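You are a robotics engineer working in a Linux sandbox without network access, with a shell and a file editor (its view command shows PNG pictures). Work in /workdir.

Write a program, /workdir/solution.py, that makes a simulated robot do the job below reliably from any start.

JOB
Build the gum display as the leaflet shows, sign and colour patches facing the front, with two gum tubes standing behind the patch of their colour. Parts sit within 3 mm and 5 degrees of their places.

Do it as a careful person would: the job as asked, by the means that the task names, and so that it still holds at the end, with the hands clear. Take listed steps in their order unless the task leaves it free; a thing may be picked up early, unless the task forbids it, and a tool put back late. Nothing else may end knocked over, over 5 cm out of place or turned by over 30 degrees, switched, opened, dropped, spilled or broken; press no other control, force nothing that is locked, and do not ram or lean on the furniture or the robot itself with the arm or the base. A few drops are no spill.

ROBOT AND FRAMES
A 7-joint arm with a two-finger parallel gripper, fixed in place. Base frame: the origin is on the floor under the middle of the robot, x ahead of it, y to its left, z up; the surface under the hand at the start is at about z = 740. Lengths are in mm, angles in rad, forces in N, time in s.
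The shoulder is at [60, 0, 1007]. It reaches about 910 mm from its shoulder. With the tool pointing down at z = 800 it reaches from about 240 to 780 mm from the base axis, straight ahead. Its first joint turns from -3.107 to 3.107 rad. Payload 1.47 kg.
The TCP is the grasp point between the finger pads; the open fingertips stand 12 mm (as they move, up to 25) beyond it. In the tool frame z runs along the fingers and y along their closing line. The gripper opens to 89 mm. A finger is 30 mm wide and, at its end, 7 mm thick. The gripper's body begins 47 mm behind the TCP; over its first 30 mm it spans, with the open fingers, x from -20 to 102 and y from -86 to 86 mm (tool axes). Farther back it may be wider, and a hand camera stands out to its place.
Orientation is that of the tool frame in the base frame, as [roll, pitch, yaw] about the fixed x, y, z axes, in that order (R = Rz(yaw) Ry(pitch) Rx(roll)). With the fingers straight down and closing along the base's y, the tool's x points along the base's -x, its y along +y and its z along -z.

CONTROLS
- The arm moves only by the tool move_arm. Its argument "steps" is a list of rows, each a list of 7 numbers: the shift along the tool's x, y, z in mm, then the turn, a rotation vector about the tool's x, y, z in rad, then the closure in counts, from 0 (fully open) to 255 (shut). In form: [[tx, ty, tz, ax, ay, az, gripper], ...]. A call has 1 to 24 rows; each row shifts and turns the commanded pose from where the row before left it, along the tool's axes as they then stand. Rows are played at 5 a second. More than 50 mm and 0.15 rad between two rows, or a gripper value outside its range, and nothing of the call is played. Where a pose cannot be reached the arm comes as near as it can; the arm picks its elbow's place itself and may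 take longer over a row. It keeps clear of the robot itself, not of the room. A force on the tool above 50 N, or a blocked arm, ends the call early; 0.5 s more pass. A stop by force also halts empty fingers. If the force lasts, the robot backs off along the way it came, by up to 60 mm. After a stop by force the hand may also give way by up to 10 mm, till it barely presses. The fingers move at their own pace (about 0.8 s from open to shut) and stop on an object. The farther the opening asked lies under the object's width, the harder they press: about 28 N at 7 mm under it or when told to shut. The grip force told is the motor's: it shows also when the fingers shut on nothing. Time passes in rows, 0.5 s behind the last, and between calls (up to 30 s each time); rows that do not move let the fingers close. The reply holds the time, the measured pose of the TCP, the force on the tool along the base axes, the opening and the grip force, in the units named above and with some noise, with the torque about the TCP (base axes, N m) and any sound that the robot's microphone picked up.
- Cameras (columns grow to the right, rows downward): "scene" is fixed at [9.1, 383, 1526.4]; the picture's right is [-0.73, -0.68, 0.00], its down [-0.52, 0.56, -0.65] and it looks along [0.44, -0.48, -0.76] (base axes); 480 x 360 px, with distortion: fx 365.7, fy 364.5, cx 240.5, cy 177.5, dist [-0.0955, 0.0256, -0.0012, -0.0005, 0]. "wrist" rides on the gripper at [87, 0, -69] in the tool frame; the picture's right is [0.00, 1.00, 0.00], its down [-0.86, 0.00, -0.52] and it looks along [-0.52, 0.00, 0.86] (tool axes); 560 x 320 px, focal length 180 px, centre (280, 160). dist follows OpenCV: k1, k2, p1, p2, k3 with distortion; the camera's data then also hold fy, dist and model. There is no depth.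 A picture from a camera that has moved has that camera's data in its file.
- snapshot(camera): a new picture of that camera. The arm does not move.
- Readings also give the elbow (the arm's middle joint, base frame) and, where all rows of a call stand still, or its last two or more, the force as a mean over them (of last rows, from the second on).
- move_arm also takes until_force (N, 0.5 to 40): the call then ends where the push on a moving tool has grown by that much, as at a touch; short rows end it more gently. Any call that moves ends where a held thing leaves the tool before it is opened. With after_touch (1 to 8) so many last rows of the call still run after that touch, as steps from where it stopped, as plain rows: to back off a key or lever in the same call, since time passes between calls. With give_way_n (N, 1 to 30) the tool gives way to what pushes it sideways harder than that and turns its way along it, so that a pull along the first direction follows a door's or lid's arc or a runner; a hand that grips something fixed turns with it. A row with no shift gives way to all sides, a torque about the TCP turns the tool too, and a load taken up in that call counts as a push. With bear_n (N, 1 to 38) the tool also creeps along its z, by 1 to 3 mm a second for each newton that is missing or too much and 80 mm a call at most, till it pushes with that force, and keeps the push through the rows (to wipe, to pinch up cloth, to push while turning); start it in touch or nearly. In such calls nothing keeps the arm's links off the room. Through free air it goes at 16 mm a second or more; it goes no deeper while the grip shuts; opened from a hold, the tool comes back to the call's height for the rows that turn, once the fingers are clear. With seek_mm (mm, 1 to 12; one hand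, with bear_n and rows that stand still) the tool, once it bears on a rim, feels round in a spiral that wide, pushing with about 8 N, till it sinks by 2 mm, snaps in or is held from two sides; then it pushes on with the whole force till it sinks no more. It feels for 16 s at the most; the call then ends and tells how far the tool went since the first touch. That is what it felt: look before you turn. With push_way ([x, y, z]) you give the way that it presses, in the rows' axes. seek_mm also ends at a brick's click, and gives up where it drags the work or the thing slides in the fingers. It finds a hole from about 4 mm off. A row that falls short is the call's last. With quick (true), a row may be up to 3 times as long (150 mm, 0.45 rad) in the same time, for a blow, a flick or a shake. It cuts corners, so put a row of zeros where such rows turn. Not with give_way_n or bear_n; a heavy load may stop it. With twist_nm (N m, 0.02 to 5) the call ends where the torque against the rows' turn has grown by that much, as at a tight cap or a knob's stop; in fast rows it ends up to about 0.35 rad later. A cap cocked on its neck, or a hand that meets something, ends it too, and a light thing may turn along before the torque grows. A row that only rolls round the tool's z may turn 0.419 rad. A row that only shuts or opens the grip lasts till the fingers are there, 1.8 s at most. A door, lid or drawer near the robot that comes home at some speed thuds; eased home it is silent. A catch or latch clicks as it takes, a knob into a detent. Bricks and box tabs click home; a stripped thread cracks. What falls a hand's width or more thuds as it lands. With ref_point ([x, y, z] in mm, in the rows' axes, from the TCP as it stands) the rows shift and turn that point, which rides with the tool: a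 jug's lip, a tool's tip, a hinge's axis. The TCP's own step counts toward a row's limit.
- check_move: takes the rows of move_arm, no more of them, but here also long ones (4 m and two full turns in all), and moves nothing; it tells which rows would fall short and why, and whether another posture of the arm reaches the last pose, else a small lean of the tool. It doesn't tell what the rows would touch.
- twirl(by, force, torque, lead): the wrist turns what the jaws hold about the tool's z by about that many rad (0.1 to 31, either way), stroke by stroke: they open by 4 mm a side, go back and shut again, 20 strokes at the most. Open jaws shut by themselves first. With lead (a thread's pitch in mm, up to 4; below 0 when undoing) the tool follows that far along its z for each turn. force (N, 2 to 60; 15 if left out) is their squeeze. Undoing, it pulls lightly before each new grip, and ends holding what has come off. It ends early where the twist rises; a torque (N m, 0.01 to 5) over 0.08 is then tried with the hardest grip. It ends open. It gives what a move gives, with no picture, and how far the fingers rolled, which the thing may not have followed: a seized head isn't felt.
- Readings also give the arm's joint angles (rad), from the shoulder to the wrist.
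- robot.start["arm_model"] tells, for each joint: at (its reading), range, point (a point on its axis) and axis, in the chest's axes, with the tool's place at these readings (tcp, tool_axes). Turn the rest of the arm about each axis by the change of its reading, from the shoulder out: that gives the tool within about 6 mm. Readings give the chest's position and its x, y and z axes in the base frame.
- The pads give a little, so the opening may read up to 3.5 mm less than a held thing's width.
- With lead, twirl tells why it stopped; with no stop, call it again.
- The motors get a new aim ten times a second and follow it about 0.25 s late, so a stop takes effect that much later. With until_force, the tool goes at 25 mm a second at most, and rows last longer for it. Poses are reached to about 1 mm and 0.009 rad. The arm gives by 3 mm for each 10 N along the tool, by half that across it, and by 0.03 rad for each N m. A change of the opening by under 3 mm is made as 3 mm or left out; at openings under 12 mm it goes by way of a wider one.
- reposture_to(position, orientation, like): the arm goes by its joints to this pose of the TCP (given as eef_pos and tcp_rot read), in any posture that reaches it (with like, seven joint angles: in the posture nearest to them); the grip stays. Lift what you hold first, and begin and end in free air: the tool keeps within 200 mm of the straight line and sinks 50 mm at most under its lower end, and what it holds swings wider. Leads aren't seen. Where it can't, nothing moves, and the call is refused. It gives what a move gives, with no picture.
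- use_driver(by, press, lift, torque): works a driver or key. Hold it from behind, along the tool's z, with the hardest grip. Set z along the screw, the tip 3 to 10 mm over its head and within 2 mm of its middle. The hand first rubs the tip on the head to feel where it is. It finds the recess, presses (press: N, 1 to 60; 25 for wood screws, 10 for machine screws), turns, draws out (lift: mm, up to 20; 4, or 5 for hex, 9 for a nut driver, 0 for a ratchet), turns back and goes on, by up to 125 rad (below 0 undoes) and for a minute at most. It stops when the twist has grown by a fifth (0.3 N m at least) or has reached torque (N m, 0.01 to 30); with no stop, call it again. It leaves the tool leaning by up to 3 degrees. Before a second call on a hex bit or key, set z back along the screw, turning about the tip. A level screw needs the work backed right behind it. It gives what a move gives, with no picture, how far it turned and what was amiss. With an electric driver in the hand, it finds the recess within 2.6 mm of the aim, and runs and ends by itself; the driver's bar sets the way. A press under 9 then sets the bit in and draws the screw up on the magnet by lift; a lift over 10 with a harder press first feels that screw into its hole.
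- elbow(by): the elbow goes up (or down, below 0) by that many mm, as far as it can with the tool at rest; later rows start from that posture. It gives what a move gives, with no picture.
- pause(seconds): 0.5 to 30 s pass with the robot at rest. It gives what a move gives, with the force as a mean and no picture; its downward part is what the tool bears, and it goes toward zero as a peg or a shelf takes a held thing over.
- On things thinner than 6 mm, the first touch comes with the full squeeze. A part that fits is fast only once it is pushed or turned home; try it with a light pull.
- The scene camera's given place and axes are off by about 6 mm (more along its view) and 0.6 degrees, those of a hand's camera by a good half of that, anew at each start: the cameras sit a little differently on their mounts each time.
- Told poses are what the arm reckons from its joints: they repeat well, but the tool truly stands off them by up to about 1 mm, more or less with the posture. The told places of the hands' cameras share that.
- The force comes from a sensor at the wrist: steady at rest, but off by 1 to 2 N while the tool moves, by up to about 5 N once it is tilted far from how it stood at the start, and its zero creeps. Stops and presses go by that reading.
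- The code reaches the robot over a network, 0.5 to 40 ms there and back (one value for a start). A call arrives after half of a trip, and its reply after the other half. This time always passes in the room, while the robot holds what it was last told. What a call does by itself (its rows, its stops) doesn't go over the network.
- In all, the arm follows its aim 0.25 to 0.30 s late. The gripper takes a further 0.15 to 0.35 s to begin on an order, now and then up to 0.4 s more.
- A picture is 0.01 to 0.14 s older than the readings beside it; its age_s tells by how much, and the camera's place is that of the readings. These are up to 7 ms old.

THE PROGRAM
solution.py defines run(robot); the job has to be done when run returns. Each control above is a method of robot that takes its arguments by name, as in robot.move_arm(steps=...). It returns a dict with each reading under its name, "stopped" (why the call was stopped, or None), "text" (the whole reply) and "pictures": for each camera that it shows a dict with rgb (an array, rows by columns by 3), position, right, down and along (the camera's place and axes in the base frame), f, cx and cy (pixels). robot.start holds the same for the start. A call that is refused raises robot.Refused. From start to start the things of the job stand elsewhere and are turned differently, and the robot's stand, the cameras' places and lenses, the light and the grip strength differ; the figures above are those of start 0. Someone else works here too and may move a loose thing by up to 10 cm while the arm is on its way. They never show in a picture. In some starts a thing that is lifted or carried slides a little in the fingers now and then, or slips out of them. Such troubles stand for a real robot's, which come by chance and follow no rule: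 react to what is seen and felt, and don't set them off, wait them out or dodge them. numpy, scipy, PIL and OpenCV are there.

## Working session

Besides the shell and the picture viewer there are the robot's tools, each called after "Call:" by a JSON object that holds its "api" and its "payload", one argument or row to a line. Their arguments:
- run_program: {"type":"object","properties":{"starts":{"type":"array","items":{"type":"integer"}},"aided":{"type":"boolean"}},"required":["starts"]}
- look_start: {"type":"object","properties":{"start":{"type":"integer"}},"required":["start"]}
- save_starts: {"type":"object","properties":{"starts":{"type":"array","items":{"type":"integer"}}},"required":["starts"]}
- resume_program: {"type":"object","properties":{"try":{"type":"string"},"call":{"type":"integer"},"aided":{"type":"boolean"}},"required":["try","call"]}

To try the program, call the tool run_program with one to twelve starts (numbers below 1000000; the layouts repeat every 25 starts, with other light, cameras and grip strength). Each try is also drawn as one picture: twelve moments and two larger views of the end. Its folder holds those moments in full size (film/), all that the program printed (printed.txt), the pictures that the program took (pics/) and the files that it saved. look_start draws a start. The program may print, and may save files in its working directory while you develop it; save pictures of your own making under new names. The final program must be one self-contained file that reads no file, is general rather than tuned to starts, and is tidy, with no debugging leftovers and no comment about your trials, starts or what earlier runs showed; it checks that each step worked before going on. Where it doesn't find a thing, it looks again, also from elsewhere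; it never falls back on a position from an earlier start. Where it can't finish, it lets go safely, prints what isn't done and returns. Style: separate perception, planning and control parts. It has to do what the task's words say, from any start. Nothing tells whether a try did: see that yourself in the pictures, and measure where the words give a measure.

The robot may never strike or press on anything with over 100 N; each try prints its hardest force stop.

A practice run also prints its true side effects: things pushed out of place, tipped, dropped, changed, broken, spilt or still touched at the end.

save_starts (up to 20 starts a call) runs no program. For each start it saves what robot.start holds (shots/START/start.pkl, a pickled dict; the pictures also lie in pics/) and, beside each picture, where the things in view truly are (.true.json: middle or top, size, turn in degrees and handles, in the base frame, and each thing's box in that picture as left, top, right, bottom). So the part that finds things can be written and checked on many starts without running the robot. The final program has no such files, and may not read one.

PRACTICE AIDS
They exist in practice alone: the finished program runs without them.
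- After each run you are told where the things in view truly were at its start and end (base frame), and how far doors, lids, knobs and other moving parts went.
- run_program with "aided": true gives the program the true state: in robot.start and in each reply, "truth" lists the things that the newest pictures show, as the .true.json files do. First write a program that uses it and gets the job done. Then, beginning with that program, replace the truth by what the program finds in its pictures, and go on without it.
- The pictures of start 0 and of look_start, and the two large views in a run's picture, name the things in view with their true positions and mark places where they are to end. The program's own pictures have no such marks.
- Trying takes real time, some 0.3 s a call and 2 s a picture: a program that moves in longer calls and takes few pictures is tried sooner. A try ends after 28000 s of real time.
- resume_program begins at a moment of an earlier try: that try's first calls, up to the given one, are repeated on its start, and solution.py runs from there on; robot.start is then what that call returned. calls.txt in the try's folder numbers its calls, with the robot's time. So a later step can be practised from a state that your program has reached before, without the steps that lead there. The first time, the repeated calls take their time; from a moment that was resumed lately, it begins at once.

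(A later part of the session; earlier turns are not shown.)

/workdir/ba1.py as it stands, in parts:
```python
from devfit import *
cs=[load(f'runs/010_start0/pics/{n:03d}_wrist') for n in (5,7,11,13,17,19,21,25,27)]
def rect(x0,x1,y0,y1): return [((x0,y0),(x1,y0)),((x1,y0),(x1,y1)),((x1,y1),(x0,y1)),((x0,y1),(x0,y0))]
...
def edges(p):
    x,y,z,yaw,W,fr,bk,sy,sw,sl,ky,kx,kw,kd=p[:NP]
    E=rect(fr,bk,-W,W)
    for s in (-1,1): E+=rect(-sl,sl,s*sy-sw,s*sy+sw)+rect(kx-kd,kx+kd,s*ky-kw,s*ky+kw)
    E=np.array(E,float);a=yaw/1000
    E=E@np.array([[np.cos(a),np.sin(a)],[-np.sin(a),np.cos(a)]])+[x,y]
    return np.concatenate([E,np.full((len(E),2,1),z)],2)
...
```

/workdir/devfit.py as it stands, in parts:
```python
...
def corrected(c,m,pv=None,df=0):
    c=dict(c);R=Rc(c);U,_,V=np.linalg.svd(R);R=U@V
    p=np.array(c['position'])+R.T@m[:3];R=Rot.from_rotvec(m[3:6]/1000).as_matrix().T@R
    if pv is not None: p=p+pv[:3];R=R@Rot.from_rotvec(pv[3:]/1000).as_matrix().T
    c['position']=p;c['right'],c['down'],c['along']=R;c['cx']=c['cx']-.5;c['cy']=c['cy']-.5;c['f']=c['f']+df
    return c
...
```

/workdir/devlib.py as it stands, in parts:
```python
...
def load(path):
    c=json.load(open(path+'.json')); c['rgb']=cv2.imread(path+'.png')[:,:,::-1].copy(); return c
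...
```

```bash
cd /workdir; mkdir -p src; cat > src/a_model.py <<'E'
"""Builds the gum display of the leaflet and stocks it with gum tubes.

The file has five parts: geometry and the shapes of the kit, perception, planning, control,
and the job itself. Lengths are in mm, angles in rad; a pose is a 4 x 4 matrix.
"""
from dataclasses import dataclass
from functools import cached_property, lru_cache

import cv2
import numpy as np
from scipy.ndimage import gaussian_filter1d
from scipy.spatial import ConvexHull, cKDTree
from scipy.spatial.transform import Rotation

cv2.setNumThreads(1)


class Trouble(Exception):
    """A step did not work out."""


# ======================================================================================
# Geometry
# ======================================================================================

X, Y, Z = np.eye(3)


def turn(vector):
    return Rotation.from_rotvec(np.asarray(vector, float)).as_matrix()


def pose(position=(0, 0, 0), rotation=None):
    matrix = np.eye(4)
    matrix[:3, 3] = position
    if rotation is not None:
        matrix[:3, :3] = rotation
    return matrix


def upright(position, yaw):
    return pose(position, turn(Z * yaw))


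def inverse(frame):
    return pose(-frame[:3, :3].T @ frame[:3, 3], frame[:3, :3].T)


def carry(frame, points):
    return np.asarray(points, float) @ frame[:3, :3].T + frame[:3, 3]


def shifted(frame, shift):
    return pose(frame[:3, 3] + shift, frame[:3, :3])


def nudged(frame, twist):
    """The frame after a shift and a turn along its own axes."""
    return frame @ pose(twist[:3], turn(twist[3:]))


def offset(frame, other):
    """The twist that takes frame to other, along the axes of frame."""
    step = inverse(frame) @ other
    return np.r_[step[:3, 3], Rotation.from_matrix(step[:3, :3]).as_rotvec()]


def heading(frame):
    return np.arctan2(frame[1, 0], frame[0, 0])


def wrapped(angle):
    return (angle + np.pi) % (2 * np.pi) - np.pi


def unit(vectors):
    return vectors / np.maximum(np.linalg.norm(vectors, axis=-1, keepdims=True), 1e-9)


def circle(radius, count, centre=(0, 0)):
    angles = 2 * np.pi * np.arange(count) / count
    return np.c_[np.cos(angles), np.sin(angles)] * radius + centre


def rectangle(x0, x1, y0, y1):
    return np.array([(x0, y0), (x1, y0), (x1, y1), (x0, y1)], float)


def extruded(outline, axis, level):
    """A flat outline as points in space, at the given level along the axis."""
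    return np.insert(np.asarray(outline, float), axis, level, axis=1)


def prism(outline, axis, low, high):
    return np.vstack([extruded(outline, axis, low), extruded(outline, axis, high)])


class Solid:
    """A convex body, held as its corners and its bounding planes."""

    def __init__(self, corners):
        self.corners = np.asarray(corners, float)
        planes = np.unique(np.round(ConvexHull(self.corners).equations, 5), axis=0)
        self.normals, self.levels = planes[:, :3], -planes[:, 3]

    def distance(self, points):
        """A lower bound of each point's distance from the solid; negative inside it."""
        return (points @ self.normals.T - self.levels).max(axis=1)

    def blocks(self, eye, points, grow):
        """Which sight lines from the eye to the points cross the solid, grown by a margin."""
        gap = self.levels + grow - self.normals @ eye
        rate = (points - eye) @ self.normals.T
        crossing = gap / np.where(np.abs(rate) < 1e-9, 1e-9, rate)
        enter = np.where(rate < 0, crossing, 0).max(axis=1)
        leave = np.where(rate >= 0, crossing, 1).min(axis=1)
        return np.maximum(enter, 0) < np.minimum(leave, 1)


class Shape:
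    """A rigid thing: convex solids that fill it, and the edges that a camera may see."""

    SPACING = 1.25

    def __init__(self, colour=None):
        self.colour = colour
        self.solids = []
        self.edges = []

    def add_edge(self, start, end, face, other_face, kind="sharp"):
        """kind: 'sharp' has corners at its ends, 'arc' has none, 'round' shows only in profile."""
        self.edges.append((start, end, face, other_face, kind))

    def add_prism_edges(self, outline, axis, low, high, curved=False):
        """The edges of an anticlockwise outline that is drawn out along an axis."""
        along = np.eye(3)[axis]
        sides = np.roll(outline, -1, axis=0) - outline
        normals = extruded(unit(np.c_[sides[:, 1], -sides[:, 0]]), axis, 0)
        lower, upper = extruded(outline, axis, low), extruded(outline, axis, high)
        for i, normal in enumerate(normals):
            j = (i + 1) % len(outline)
            self.add_edge(lower[i], lower[j], -along, normal, "arc" if curved else "sharp")
            self.add_edge(upper[i], upper[j], along, normal, "arc" if curved else "sharp")
            self.add_edge(lower[j], upper[j], normal, normals[j], "round" if curved else "sharp")

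    def add_opening(self, outline, height, curved=False):
        """The rim of a hole in a top face."""
        rim = extruded(outline, 2, height)
        for start, end in zip(rim, np.roll(rim, -1, axis=0)):
            self.add_edge(start, end, Z, Z, "arc" if curved else "sharp")

    @cached_property
    def hull(self):
        return Solid(np.vstack([solid.corners for solid in self.solids]))

    @cached_property
    def bounds(self):
        return self.hull.corners.min(axis=0), self.hull.corners.max(axis=0)

    @cached_property
    def box(self):
        low, high = self.bounds
        return Solid(prism(rectangle(low[0], high[0], low[1], high[1]), 2, low[2], high[2]))

    @cached_property
    def samples(self):
        """Points along all edges, as a table of arrays."""
        rows = []
        for number, (start, end, face, other_face, kind) in enumerate(self.edges):
            length = np.linalg.norm(end - start)
            count = int(length / 2 / self.SPACING)
            for rank in range(-count, count + 1):
                along = rank * self.SPACING
                rows.append(((start + end) / 2 + along * (end - start) / length,
                             (end - start) / length, face, other_face, number, rank,
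                             99.0 if kind == "arc" else length / 2 - abs(along), kind == "round"))
        names = "point tangent face other_face edge rank margin round".split()
        return {name: np.array(column) for name, column in zip(names, zip(*rows))}

    @cached_property
    def skin(self):
        """Points on the edges and across the faces of the solids, for clearance tests."""
        clouds = []
        for solid in self.solids:
            pairs = np.array(np.triu_indices(len(solid.corners), 1)).T
            for start, end in solid.corners[pairs]:
                clouds.append(np.linspace(start, end, int(np.linalg.norm(end - start) / 3) + 2))
        cloud = np.vstack(clouds)
        depth = np.min([solid.distance(cloud) for solid in self.solids], axis=0)
        cloud = cloud[depth > -0.5]
        return cloud[np.unique(np.round(cloud / 2.5), axis=0, return_index=True)[1]]


@dataclass(eq=False)
class Body:
    """A shape at a pose. The lowest `sunk` mm of it are hidden in a rack."""
    name: str
    shape: Shape
    pose: np.ndarray
    sunk: float = -1.0

    @property
    def position(self):
        return self.pose[:3, 3]

    def at(self, new_pose, sunk=None):
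        return Body(self.name, self.shape, new_pose, self.sunk if sunk is None else sunk)


# ======================================================================================
# The kit, as the leaflet shows it
#
# The display's frame lies on top of the base, midway between its two slots: x points to
# the back, y to the left, z up. A part's frame lies in the middle of its underside and is
# parallel to the display's frame once the part is in place.
# ======================================================================================

THICKNESS = 5.0
NOTCH = 5.6
CHAMFER = 1.0
BASE_HEIGHT = 20.0
BASE_FRONT, BASE_BACK, BASE_HALF_WIDTH = -72.0, 93.0, 114.0
SLOT_Y, SLOT_DEPTH = 95.0, 12.0
WALL_PITCH, LANE_PITCH = 48.0, 47.5
STEP_HEIGHT = 28.0
POST_X, POST_Y, POST_HEIGHT, SOCKET_DEPTH, FORK_DEPTH = 76.0, 75.0, 135.0, 16.0, 20.0
TUBE_RADIUS, TUBE_HEIGHT = 17.5, 76.0
LANES = LANE_PITCH * np.array([1.5, 0.5, -0.5, -1.5])
PATCH_HEIGHT = 23.0
FLAVOURS = ("teal", "orange", "purple", "white")


def notched_line(half_length, first, last, notches, width):
    """The upper or lower border of a plate; notches are pairs of place and inner level."""
    def level(place):
        return np.interp(place, (-half_length, half_length), (first, last))

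    line = [(-half_length, first)]
    for place, inner in notches:
        left, right = place - width / 2, place + width / 2
        bevel = CHAMFER * np.sign(inner - level(place))
        line += [(left - CHAMFER, level(left - CHAMFER)), (left, level(left) + bevel), (left, inner),
                 (right, inner), (right, level(right) + bevel), (right + CHAMFER, level(right + CHAMFER))]
    return np.array(line + [(half_length, last)], float)


def plate(colour, axis, length, heights, above=(), below=(), thickness=THICKNESS, notch=NOTCH):
    """An upright plate whose faces look along the axis, with notches from above and below."""
    top = notched_line(length / 2, *heights, above, notch)
    bottom = notched_line(length / 2, 0, 0, below, notch)
    shape = Shape(colour)
    shape.add_prism_edges(np.vstack([bottom, top[::-1]]), axis, -thickness / 2, thickness / 2)
    cuts = np.unique(np.r_[top[:, 0], bottom[:, 0]])
    for left, right in zip(cuts, cuts[1:]):
        strip = [(place, np.interp(place + inward, *line.T)) for line in (top, bottom)
                 for place, inward in ((left, 1e-4), (right, -1e-4))]
        shape.solids.append(Solid(prism(strip, axis, -thickness / 2, thickness / 2)))
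    return shape


def wall(height):
    return plate("yellow", 0, 216, (height, height),
                 above=[(lane * LANE_PITCH, (height + 30) / 2) for lane in (-1, 0, 1)],
                 below=[(side * SLOT_Y, height / 2) for side in (-1, 1)])


def base_plate():
    shape = Shape()
    outline = rectangle(BASE_FRONT, BASE_BACK, -BASE_HALF_WIDTH, BASE_HALF_WIDTH)
    shape.solids.append(Solid(prism(outline, 2, -BASE_HEIGHT, 0)))
    shape.add_opening(outline, 0)
    for side in (-1, 1):
        slot, socket = side * SLOT_Y, side * POST_Y
        shape.add_opening(rectangle(-62.3, 62.3, slot - NOTCH / 2, slot + NOTCH / 2), 0)
        shape.add_opening(rectangle(POST_X - 6.3, POST_X + 6.3, socket - 8.3, socket + 8.3), 0)
    return shape


def step_block():
    shape = Shape("black")
    outline = rectangle(-19, 19, -88, 88)
    shape.solids.append(Solid(prism(outline, 2, 0, STEP_HEIGHT)))
    shape.add_prism_edges(outline, 2, 0, STEP_HEIGHT)
    for side in (-1, 1):
        shape.add_opening(circle(4.3, 12, (0, side * LANE_PITCH)), STEP_HEIGHT, curved=True)
    return shape


def gum_tube(colour):
    shape = Shape(colour)
    shape.solids.append(Solid(prism(circle(TUBE_RADIUS - 0.2, 12), 2, 0, TUBE_HEIGHT)))
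    shape.add_prism_edges(circle(TUBE_RADIUS, 40), 2, 0, TUBE_HEIGHT, curved=True)
    return shape


BASE = base_plate()
SHAPES = {
    "side panel": plate("red", 1, 124, (60, 98), above=[(-WALL_PITCH, 35), (0, 44), (WALL_PITCH, 49)]),
    "step block": step_block(),
    "tall wall": wall(74),
    "medium wall": wall(64),
    "low wall": wall(46),
    "lane divider": plate("blue", 1, 120, (24, 48), below=[(-WALL_PITCH, 8), (0, 17), (WALL_PITCH, 22)]),
    "sign post": plate("red", 1, 12, (POST_HEIGHT, POST_HEIGHT), above=[(0, POST_HEIGHT - FORK_DEPTH)],
                       thickness=16, notch=3.6),
    "header sign": plate(None, 0, 210, (72, 72), thickness=3),
    **{f"{colour} gum tube": gum_tube(colour) for colour in FLAVOURS},
}


# ======================================================================================
# The hand, in the tool's frame
# ======================================================================================

FULL_OPENING = 88.8
LINK = 55.0


def link_angle(opening):
    return np.arcsin((opening / 2 - 8.95) / LINK)


def fingertip(opening):
    """How far the fingertips stand beyond the TCP: they swing on parallel links."""
    return LINK * np.cos(link_angle(opening)) - 30.0


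@lru_cache(maxsize=None)
def hand_shape(opening):
    shape = Shape()
    tip, inner, swing = fingertip(opening), opening / 2, link_angle(opening)
    pivot = np.array([35.0, -91.0])
    joint = pivot + LINK * np.array([np.sin(swing), np.cos(swing)])
    elbow = pivot + 49.8 * np.array([np.sin(swing + 0.383), np.cos(swing + 0.383)])
    pieces = [(rectangle(inner, inner + 7, tip - 18, tip), 15),
              (rectangle(inner, inner + 13.5, tip - 40, tip - 18), 16),
              ([(inner, tip - 40), (inner + 19, tip - 40), (inner + 33, tip - 56),
                (inner + 33, tip - 68), (inner, tip - 68)], 17),
              ([(inner, tip - 68), (inner + 22, tip - 68), (30, -76), (10, -76)], 18),
              (np.vstack([circle(7.5, 6, corner) for corner in (pivot, elbow, joint)]), 8)]
    for outline, half_width in pieces:
        for side in (-1, 1):
            shape.solids.append(Solid(prism(np.array(outline) * (side, 1), 0, -half_width, half_width)))
    housing = np.vstack([extruded(rectangle(-26, 26, -51, 51), 2, -66), extruded(circle(44, 8), 2, -150)])
    wrist = prism(circle(48, 8), 2, -260, -150)
    electronics = prism(rectangle(-58, -30, -19, 19), 2, -130, -77)
    camera = prism([(30, -130), (110, -90), (103, -60), (75, -66), (30, -110)], 1, -20, 20)
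    shape.solids += [Solid(corners) for corners in (housing, wrist, electronics, camera)]
    return shape


def hand(tool, opening):
    return Body("hand", hand_shape(int(round(opening))), tool)
E
cat > src/b_edges.py <<'E'


# ======================================================================================
# Perception: pictures, and fitting known shapes to their edges
# ======================================================================================

HUES = {  # middle and half width of the hue in degrees, least saturation
    "red": (2, 17, 0.42), "orange": (38, 17, 0.62), "yellow": (48, 15, 0.5),
    "teal": (162, 30, 0.35), "blue": (221, 24, 0.3), "purple": (298, 28, 0.3),
}


def ramp(value, zero, one):
    return np.clip((value - zero) / (one - zero), 0, 1)


def likeness(rgb, colour, grey):
    """How much each pixel looks like the colour, from 0 to 1; grey is the mat's colour."""
    balanced = np.float32(rgb * (grey.mean() / grey))
    hue, saturation, value = cv2.split(cv2.cvtColor(balanced, cv2.COLOR_RGB2HSV))
    if colour in HUES:
        middle, width, least = HUES[colour]
        apart = np.abs((hue - middle + 180) % 360 - 180)
        return ramp(apart, width, 0.6 * width) * ramp(saturation, 0.65 * least, least)
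    brightness = np.log(np.maximum(value, 1) / grey.mean())
    if colour == "black":
        return ramp(brightness, -0.2, -1.0) * ramp(saturation, 0.6, 0.4)
    return ramp(brightness, -0.2, 0.35) * ramp(saturation, 0.35, 0.22)


def pixels(image, places):
    """The image's values at places between its pixels."""
    places = np.float32(places)
    grid = places.reshape(len(places), -1, 2)
    values = cv2.remap(image, grid[..., 0], grid[..., 1], cv2.INTER_LINEAR, borderMode=cv2.BORDER_REPLICATE)
    return values.reshape(places.shape[:-1] + image.shape[2:])


def told_place(picture):
    axes = np.array([picture["right"], picture["down"], picture["along"]], float).T
    return pose(picture["position"], Rotation.from_matrix(axes).as_matrix())


class View:
    """A picture with its camera's pose (x right, y down, z along) and the hand that shows in it."""

    def __init__(self, picture, place, hand_body=None, grey=None):
        self.rgb = np.float32(picture["rgb"])
        self.focal = np.array([picture["f"], picture.get("fy", picture["f"])])
        self.centre = np.array([picture["cx"], picture["cy"]]) - 0.5
        self.lens = picture.get("dist")
        self.place = place
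        self.hand = hand_body
        self.grey = np.median(self.rgb.reshape(-1, 3), axis=0) if grey is None else grey
        self.maps = {}

    @property
    def eye(self):
        return self.place[:3, 3]

    @cached_property
    def tones(self):
        """The picture on a scale on which dark and bright edges have a like contrast."""
        return 16 * np.sqrt(self.rgb + 8)

    def likeness(self, colour):
        if colour not in self.maps:
            self.maps[colour] = likeness(cv2.GaussianBlur(self.rgb, (0, 0), 0.6), colour, self.grey)
        return self.maps[colour]

    def project(self, points):
        """The pixels of points, and whether they lie in the picture."""
        local = carry(inverse(self.place), points)
        flat = local[..., :2] / np.maximum(local[..., 2:], 1.0)
        spread = (flat ** 2).sum(axis=-1, keepdims=True)
        inside = local[..., 2] > 10
        if self.lens is not None:
            k1, k2, p1, p2, k3 = self.lens
            inside &= spread[..., 0] < 1.2 * ((self.centre / self.focal) ** 2).sum() + 0.2
            flat = (flat * (1 + spread * (k1 + spread * (k2 + spread * k3)) + 2 * flat @ [[p2], [p1]])
                    + spread * [p2, p1])
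        places = flat * self.focal + self.centre
        size = np.array(self.rgb.shape[1::-1])
        return places, inside & ((places > 2) & (places < size - 3)).all(axis=-1)

    def pull(self, points, normals):
        """How many pixels each point moves along its normal for a mm along x, y and z."""
        local = carry(inverse(self.place), points)
        flat = normals * self.focal / local[:, 2:]
        return np.c_[flat, -(flat * local[:, :2]).sum(axis=1) / local[:, 2]] @ self.place[:3, :3].T

    def hides(self, body, points, grow):
        """Which of the points the body covers."""
        back = inverse(body.pose)
        eye, local = carry(back, self.eye), carry(back, points)
        near = np.flatnonzero(body.shape.box.blocks(eye, local, grow))
        hidden = np.zeros(len(points), bool)
        for solid in body.shape.solids:
            if len(near) and solid.distance(eye[None])[0] > 3 + grow or grow < 0:
                hidden[near] |= solid.blocks(eye, local[near], grow)
        return hidden

    @cached_property
    def open_pixels(self):
        """1 where the picture shows something else than the hand."""
        mask = np.ones(self.rgb.shape[:2], np.float32)
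        for solid in self.hand.shape.solids[:-3] if self.hand else ():
            corners = self.project(carry(self.hand.pose, solid.corners))[0]
            cv2.fillConvexPoly(mask, cv2.convexHull(np.int32(np.clip(corners, -3000, 3000))), 0)
        return cv2.erode(mask, np.ones((13, 13), np.uint8))


class Traces:
    """Points on the edges of a body that a view should show, with the picture across each."""

    STEP = 0.25

    def __init__(self, view, body, scenery, reach, spacing=3.5):
        self.view = view
        table = body.shape.samples
        sight = carry(inverse(body.pose), view.eye) - table["point"]
        shown = [(table[face] * sight).sum(axis=1) > 0 for face in ("face", "other_face")]
        profile = shown[0] != shown[1]
        rows = np.flatnonzero((profile | shown[0] & ~table["round"]) & (table["point"][:, 2] > body.sunk))
        points = carry(body.pose, table["point"][rows])
        places, inside = view.project(points)
        inside[inside] = ~view.hides(body, points[inside], -0.05)
        for other in scenery + [view.hand] * bool(view.hand):
            inside[inside] = ~view.hides(other, points[inside], 1.2)
        rows, points, places = rows[inside], points[inside], places[inside]

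        axes = body.pose[:3, :3]
        run = (view.project(points + 0.1 * table["tangent"][rows] @ axes.T)[0] - places) * 10
        scale = np.linalg.norm(run, axis=1)
        normals = unit(np.c_[-run[:, 1], run[:, 0]])
        outward = (table["face"][rows] + table["other_face"][rows]) @ axes.T
        normals[(view.pull(points, normals) * outward).sum(axis=1) < 0] *= -1
        stride = np.maximum(np.round(spacing / (Shape.SPACING * scale + 1e-3)), 1)
        keep = (table["rank"][rows] % stride == 0) & (table["margin"][rows] * scale > 1.6)
        self.crowded = self._crowded(places, normals, table["edge"][rows])[keep]
        self.points, self.places, self.normals = points[keep], places[keep], normals[keep]
        self.profile = profile[rows][keep]
        self.edges = table["edge"][rows][keep]
        self.steps = np.arange(-reach - 2, reach + 2.01, self.STEP)
        self.strength = self._strength(body.shape.colour) if len(self) else np.zeros((0, len(self.steps)))

    def __len__(self):
        return len(self.points)

    @staticmethod
    def _crowded(places, normals, edges):
        """Points with another edge so close beside them that the two blur into one."""
        crowded = np.zeros(len(places), bool)
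        first, second = cKDTree(places).query_pairs(3.5, output_type="ndarray").T
        apart = np.abs(((places[first] - places[second]) * normals[first]).sum(axis=1))
        parallel = np.abs((normals[first] * normals[second]).sum(axis=1)) > 0.9
        close = (edges[first] != edges[second]) & parallel & (apart > 0.45) & (apart < 2.2)
        crowded[first[close]] = crowded[second[close]] = True
        return crowded

    def _strength(self, colour):
        """The contrast at each step along the normals, where the body's colour lies inside."""
        line = self.places[:, None] + self.steps[:, None] * self.normals[:, None]
        beside = np.c_[-self.normals[:, 1], self.normals[:, 0]][:, None]
        tones = np.mean([pixels(self.view.tones, line + k * beside) for k in (-1, 0, 1)], axis=0)
        slope = gaussian_filter1d(tones, 0.6 / self.STEP, axis=1, order=1) / self.STEP
        strength = np.linalg.norm(slope, axis=2)
        if colour in HUES:
            inner = pixels(self.view.likeness(colour), line - 1.5 * self.normals[:, None])
            strength *= gaussian_filter1d(ramp(inner, 0.0, 0.3), 1.5 / self.STEP, axis=1) > 0.25
        return strength

    def peaks(self, reach):
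        """For each point the step to the best edge within reach, and whether there is one."""
        middle = self.strength[:, 1:-1]
        summit = (middle >= self.strength[:, :-2]) & (middle > self.strength[:, 2:]) & (middle > 4.5)
        summit &= (self.strength[:, :-2] > 0) & (self.strength[:, 2:] > 0)
        steps = self.steps[1:-1]
        merit = np.where(summit & (np.abs(steps) <= reach), middle * np.exp(-(steps / reach) ** 2), 0)
        best, row = merit.argmax(axis=1) + 1, np.arange(len(self))
        left, top, right = (self.strength[row, best + k] for k in (-1, 0, 1))
        fine = (left - right) / (2 * np.minimum(left - 2 * top + right, -1e-6))
        return self.steps[best] + self.STEP * np.clip(fine, -1, 1), merit.max(axis=1, initial=0) > 0

    def slopes(self, frame):
        """How far each point moves across its edge for a twist of the frame that carries it."""
        pull = self.view.pull(self.points, self.normals)
        return np.c_[pull @ frame[:3, :3], np.cross(self.points - frame[:3, 3], pull) @ frame[:3, :3]]


def robust_step(slopes, misses, drift, spread, scale):
    """The least-squares step for edge misses with outliers, and for a prior on each unknown."""
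    step = np.zeros(len(spread))
    for width in scale * np.array([4, 2, 1.5, 1, 1, 1]):
        weights = 1 / (1 + ((misses - slopes @ step) / width) ** 2) ** 2 / 0.35 ** 2
        normal = slopes.T @ (slopes * weights[:, None]) + np.diag(1 / spread ** 2)
        step = np.linalg.solve(normal, slopes.T @ (weights * misses) - drift / spread ** 2)
    return step, np.sqrt(np.diag(np.linalg.inv(normal)))


@dataclass
class Fit:
    pose: np.ndarray
    support: float      # the share of the expected edge points that were found
    count: int          # how many were found
    doubt: np.ndarray   # the standard error along each axis of the twist


def moved(bodies, frame, new_frame):
    change = new_frame @ inverse(frame)
    return [body.at(change @ body.pose) for body in bodies]


def trace_all(views, bodies, scenery, reach, spacing=3.5):
    traces = [Traces(view, body, [other for other in bodies if other is not body] + scenery, reach, spacing)
              for view in views for body in bodies]
    return [trace for trace in traces if len(trace)]


def search(views, bodies, scenery, frame, ranges, reach):
    """The frame at which the bodies' edges gather most contrast, out of a grid of twists.

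    ranges maps an axis of the twist to the values to try on it."""
    traces = trace_all(views, bodies, scenery, reach, spacing=6)
    if not traces:
        return frame
    grid = np.stack(np.meshgrid(*ranges.values(), indexing="ij"), axis=-1).reshape(-1, len(ranges))
    score = np.zeros(len(grid))
    for trace in traces:
        strength = gaussian_filter1d(trace.strength / (trace.strength + 10), 0.6 / Traces.STEP, axis=1)
        strength[:, [0, -1]] = np.median(strength)
        places = (trace.slopes(frame)[:, list(ranges)] @ grid.T - trace.steps[0]) / Traces.STEP
        columns = np.clip(np.rint(places).astype(int), 0, len(trace.steps) - 1)
        score += np.take_along_axis(strength, columns, axis=1).sum(axis=0)
    twist = np.zeros(6)
    twist[list(ranges)] = grid[score.argmax()]
    return nudged(frame, twist)


def fit(views, bodies, scenery, frame, spread, start=None, reaches=(2.5, 1.5, 1.2)):
    """Moves bodies that are fixed to a frame till their edges lie on those in the views.

    spread tells how far the frame is expected to lie from where it is given."""
    spread, current = np.asarray(spread, float), frame if start is None else start
    support, count, doubt = 0.0, 0, spread
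    for reach in reaches:
        traces = trace_all(views, moved(bodies, frame, current), scenery, reach)
        if not traces:
            return Fit(current, 0.0, 0, spread)
        misses, found = (np.concatenate(column) for column in zip(*(t.peaks(reach) for t in traces)))
        slopes = np.vstack([trace.slopes(current) for trace in traces])
        clear = ~np.concatenate([trace.crowded for trace in traces])
        use = found & clear
        step, doubt = robust_step(slopes[use], misses[use], offset(frame, current), spread, reach / 2.5)
        current = nudged(current, step)
        count = int((use & (np.abs(misses - slopes @ step) < 0.7)).sum())
        support = count / max(clear.sum(), 1)
    return Fit(current, support, count, doubt)
E
cat > build.sh <<'E'
#!/bin/bash
cd /workdir; cat src/[a-f]_*.py > full.py
E
chmod +x build.sh; ./build.sh; cat > dv.py <<'E'
import json,glob,pickle,time
from full import *
np.set_printoptions(precision=2,suppress=True,linewidth=170)
def loadpic(path):
    c=json.load(open(path+'.json')); c['rgb']=cv2.imread(path+'.png')[:,:,::-1].copy(); return c
def draw(view,bodies,scenery=[],s=2,reach=1.5,flip=True):
    im=cv2.resize(np.uint8(255*(view.rgb[:,:,::-1]/255)**.8),None,fx=s,fy=s,interpolation=cv2.INTER_CUBIC)
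    for t in trace_all([view],bodies,scenery,reach):
        m,ok=t.peaks(reach)
        for p,a,o,c in zip(t.places,m,ok,t.crowded):
            col=(255,0,255) if c else (0,255,0) if o and abs(a)<.7 else (0,255,255) if o else (255,255,0)
            cv2.circle(im,tuple(np.int32(((p+.5)*s-.5)*16)),12,col,-1,cv2.LINE_AA,4)
    return im[::-1,::-1].copy() if flip else im
def grid(ims,cols,out='tmp/a.png'):
    ims=list(ims)
    while len(ims)%cols: ims.append(ims[0]*0)
    cv2.imwrite(out,np.vstack([np.hstack(ims[i:i+cols]) for i in range(0,len(ims),cols)]))
E
cat > ba2.py <<'E'
from dv import *
import re,sys
from scipy.optimize import least_squares
R='runs/010_start0'
fs=sorted(glob.glob(R+'/pics/*wrist.png'))[1:]
mounts=[json.loads(l[l.rindex('['):]) for l in open(R+'/printed.txt') if '[' in l]
NOM=pose([87,0,-69],np.array([[0,1,0],[-.857,0,-.5153],[-.5153,0,.857]]).T);NOM[:3,:3]=Rotation.from_matrix(NOM[:3,:3]).as_matrix()
pics=[loadpic(f[:-4]) for f in fs]
def tools(mode):
    out=[]
    for p,m in zip(pics,mounts):
        T=told_place(p)@inverse(NOM)
        if mode: T[:3,3]=np.array(p['position'])-T[:3,:3]@np.array(m[:3])
        out.append(T)
    return out
def B(n,x,y,sunk=12,z=753): return Body(n,SHAPES[n],pose([x,y,z]),sunk)
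def world(): return [Body('base',BASE,pose([495,-45,769]),-5),B('side panel',482,-235),B('side panel',482,-349),B('step block',462,184,1,749),B('low wall',280,157),B('medium wall',356,157),B('tall wall',318,157),B('lane divider',482,-197),B('lane divider',482,-273),B('lane divider',482,-311),B('sign post',540,225,18),B('sign post',540,145,18),B('header sign',394,157)]+[B(c+' gum tube',x,y,8,749) for c,x,y in (('teal',358,-198),('teal',290,-266),('orange',358,-334),('purple',358,-266),('purple',290,-334),('white',358,-130),('white',290,-198))]
grey=np.array([120,116,112.])
for mode in (0,1):
    T=tools(mode);W=world();W0=world();mount=nudged(NOM,np.r_[-1.2,-.6,2.9,.0087,-.003,.003]);corr=[np.eye(4) for _ in T]
    V=[View(p,None,hand(t,88.8),grey) for p,t in zip(pics,T)]
    nb,nv=len(W),len(V)
    for it,reach in enumerate((3,2.5,2,1.5,1.2,1.2,1.2)):
        for v,t,c in zip(V,T,corr): v.place=t@c@mount
        J=[];r=[];info=[]
        for i,v in enumerate(V):
            for j,b in enumerate(W):
                tr=Traces(v,b,[o for o in W if o is not b],reach)
                if not len(tr): continue
                m,ok=tr.peaks(reach);ok&=~tr.crowded
                A=np.zeros((len(tr),6*(1+nb+nv)));A[:,:6]=-tr.slopes(v.place);A[:,6+6*j:12+6*j]=tr.slopes(b.pose);A[:,6*(1+nb+i):6*(2+nb+i)]=-tr.slopes(T[i]@corr[i])
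                J.append(A[ok]);r.append(m[ok]);info.append((j,tr,m,ok))
        J=np.vstack(J);r=np.concatenate(r)
        sv=[.01]*3+[1e-5]*3 if it<5 else [.3]*3+[.001]*3
        spread=np.r_[[5]*3,[.02]*3,np.tile([.6,.6,.5,.01,.01,.004],nb),np.tile(sv,nv)]
        drift=np.r_[offset(NOM,mount),np.concatenate([offset(a.pose,b.pose) for a,b in zip(W0,W)]),np.concatenate([offset(np.eye(4),c) for c in corr])]
        st,_=robust_step(J,r,drift,spread,reach/2.5)
        mount=nudged(mount,st[:6])
        for j,b in enumerate(W): b.pose=nudged(b.pose,st[6+6*j:12+6*j])
        corr=[nudged(c,st[6*(1+nb+i):6*(2+nb+i)]) for i,c in enumerate(corr)]
        if it in(4,6): print(mode,it,len(r),'med %.3f'%np.median(abs(r-J@st)),offset(NOM,mount)*[1,1,1,1e3,1e3,1e3])
    print('view corr rms',np.array([offset(np.eye(4),c) for c in corr]).std(0)*[1,1,1,1e3,1e3,1e3])
for a,b in zip(W0,W): print(b.name,a.position,offset(a.pose,b.pose)*[1,1,1,1e3,1e3,1e3])
for v,t,c in zip(V,T,corr): v.place=t@c@mount
pickle.dump(([(v.place,t) for v,t in zip(V,T)],[(b.name,b.pose,b.sunk) for b in W],mount),open('tmp/ba2.pkl','wb'))
grid([draw(V[i],W,s=1.7) for i in (4,10,15,18)],2)
E
export OMP_NUM_THREADS=1 OPENBLAS_NUM_THREADS=1; time python3 ba2.py
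```

```text
0 4 16976 med 0.265 [-1.3  -0.87  1.91  7.47 -2.02  0.35]
0 6 17034 med 0.206 [-1.31 -1.05  1.61  6.98 -2.12  0.99]
view corr rms [0.38 0.28 0.36 0.79 1.13 0.55]
1 4 16988 med 0.265 [-1.35 -0.36  1.91  7.89 -1.59  0.66]
1 6 16996 med 0.207 [-1.31 -0.4   1.1   7.02 -1.98  0.96]
view corr rms [0.43 0.27 0.34 0.71 1.02 0.56]
base [495. -45. 769.] [-0.19  0.38  1.12 -0.27  1.04  0.73]
side panel [ 482. -235.  753.] [ 0.24 -0.8   0.85 -6.69  3.51  0.27]
side panel [ 482. -349.  753.] [ 0.48 -1.21  0.89 -3.75  1.23  0.57]
step block [462. 184. 749.] [-0.    0.97 -0.76  0.53  1.13  0.49]
low wall [280. 157. 753.] [-0.79  0.89 -0.23 -2.79  6.65  0.27]
medium wall [356. 157. 753.] [-0.46  0.91 -0.32  0.28  3.7   0.65]
tall wall [318. 157. 753.] [-0.54  0.85 -0.44 -0.51  2.7   0.49]
lane divider [ 482. -197.  753.] [  0.44  -1.06  -0.17 -28.08  -1.2   -4.27]
lane divider [ 482. -273.  753.] [ 0.35 -0.32 -0.34  3.67  0.27  0.84]
lane divider [ 482. -311.  753.] [ 0.48 -0.91 -0.2  -4.75 -0.25 -0.16]
sign post [540. 225. 753.] [ 0.35  1.23 -0.14 -3.41  0.08 -0.92]
sign post [540. 145. 753.] [0.4  1.46 0.29 2.46 0.84 1.33]
header sign [394. 157. 753.] [ 0.02  0.89 -0.19  1.95 -1.59 -0.57]
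teal gum tube [ 358. -198.  749.] [  1.4   -0.26  -0.4    0.32 -20.31  -0.06]
teal gum tube [ 290. -266.  749.] [-0.19 -1.24 -0.28 -7.26 -0.55  0.17]
orange gum tube [ 358. -334.  749.] [ 0.47 -1.32 -0.49 -2.59 -4.53 -0.18]
purple gum tube [ 358. -266.  749.] [-0.27  0.67 -0.37 13.01  4.6  -0.17]
purple gum tube [ 290. -334.  749.] [ 0.34 -0.73 -0.29  5.28 -6.59  0.08]
white gum tube [ 358. -130.  749.] [ 0.55  0.35 -0.59  2.81 -7.8  -0.55]
white gum tube [ 290. -198.  749.] [ -2.46   0.07   1.27   3.03 -26.58   0.18]
real	0m23.019s
user	0m22.197s
sys	0m0.716s
```

View /workdir/tmp/a.png

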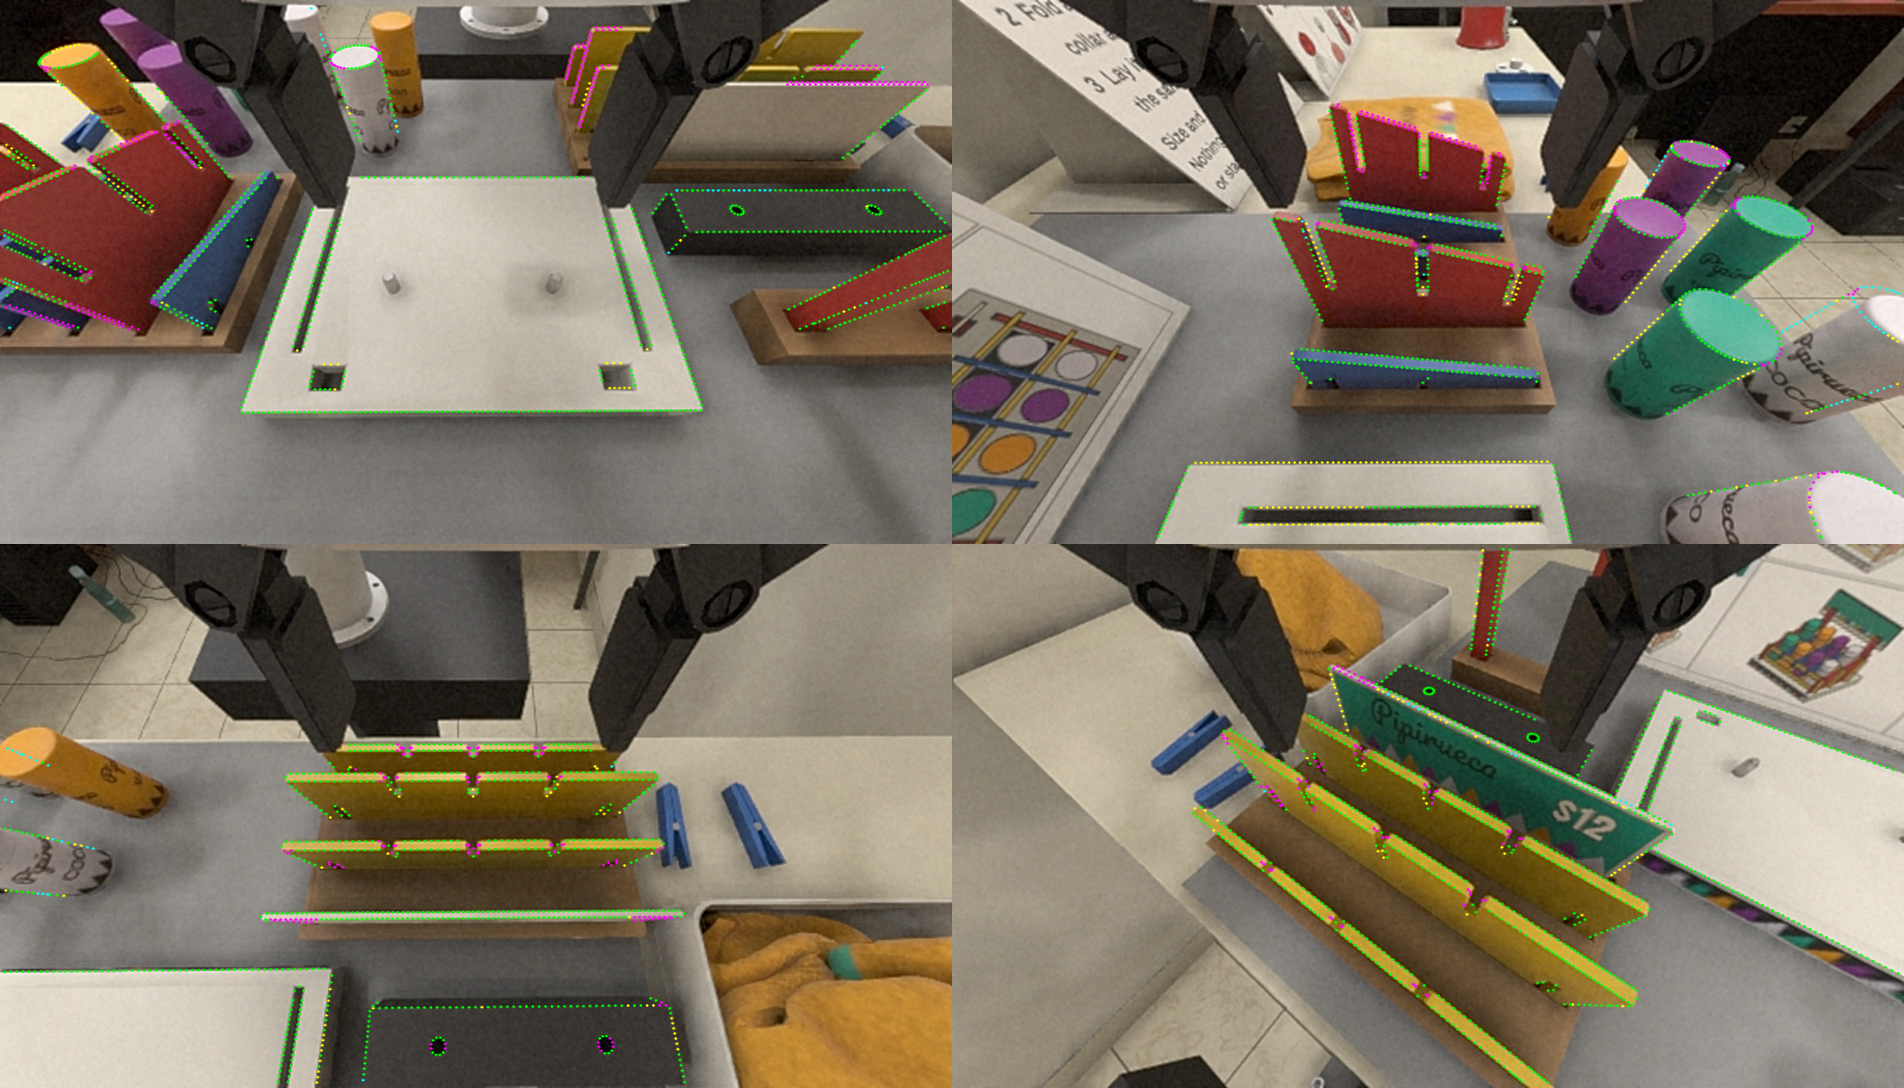

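```bash
cd /workdir; ls; wc -l src/*; cat build.sh
```

```text
ba1.py
ba2.py
build.sh
devfit.py
devlib.py
dv.py
full.py
head_dev.py
montage.py
pics
runs
shots
solution.py
src
start0
tmp
  353 src/a_model.py
  258 src/b_edges.py
  611 total
#!/bin/bash
cd /workdir; cat src/[a-f]_*.py > full.py
```

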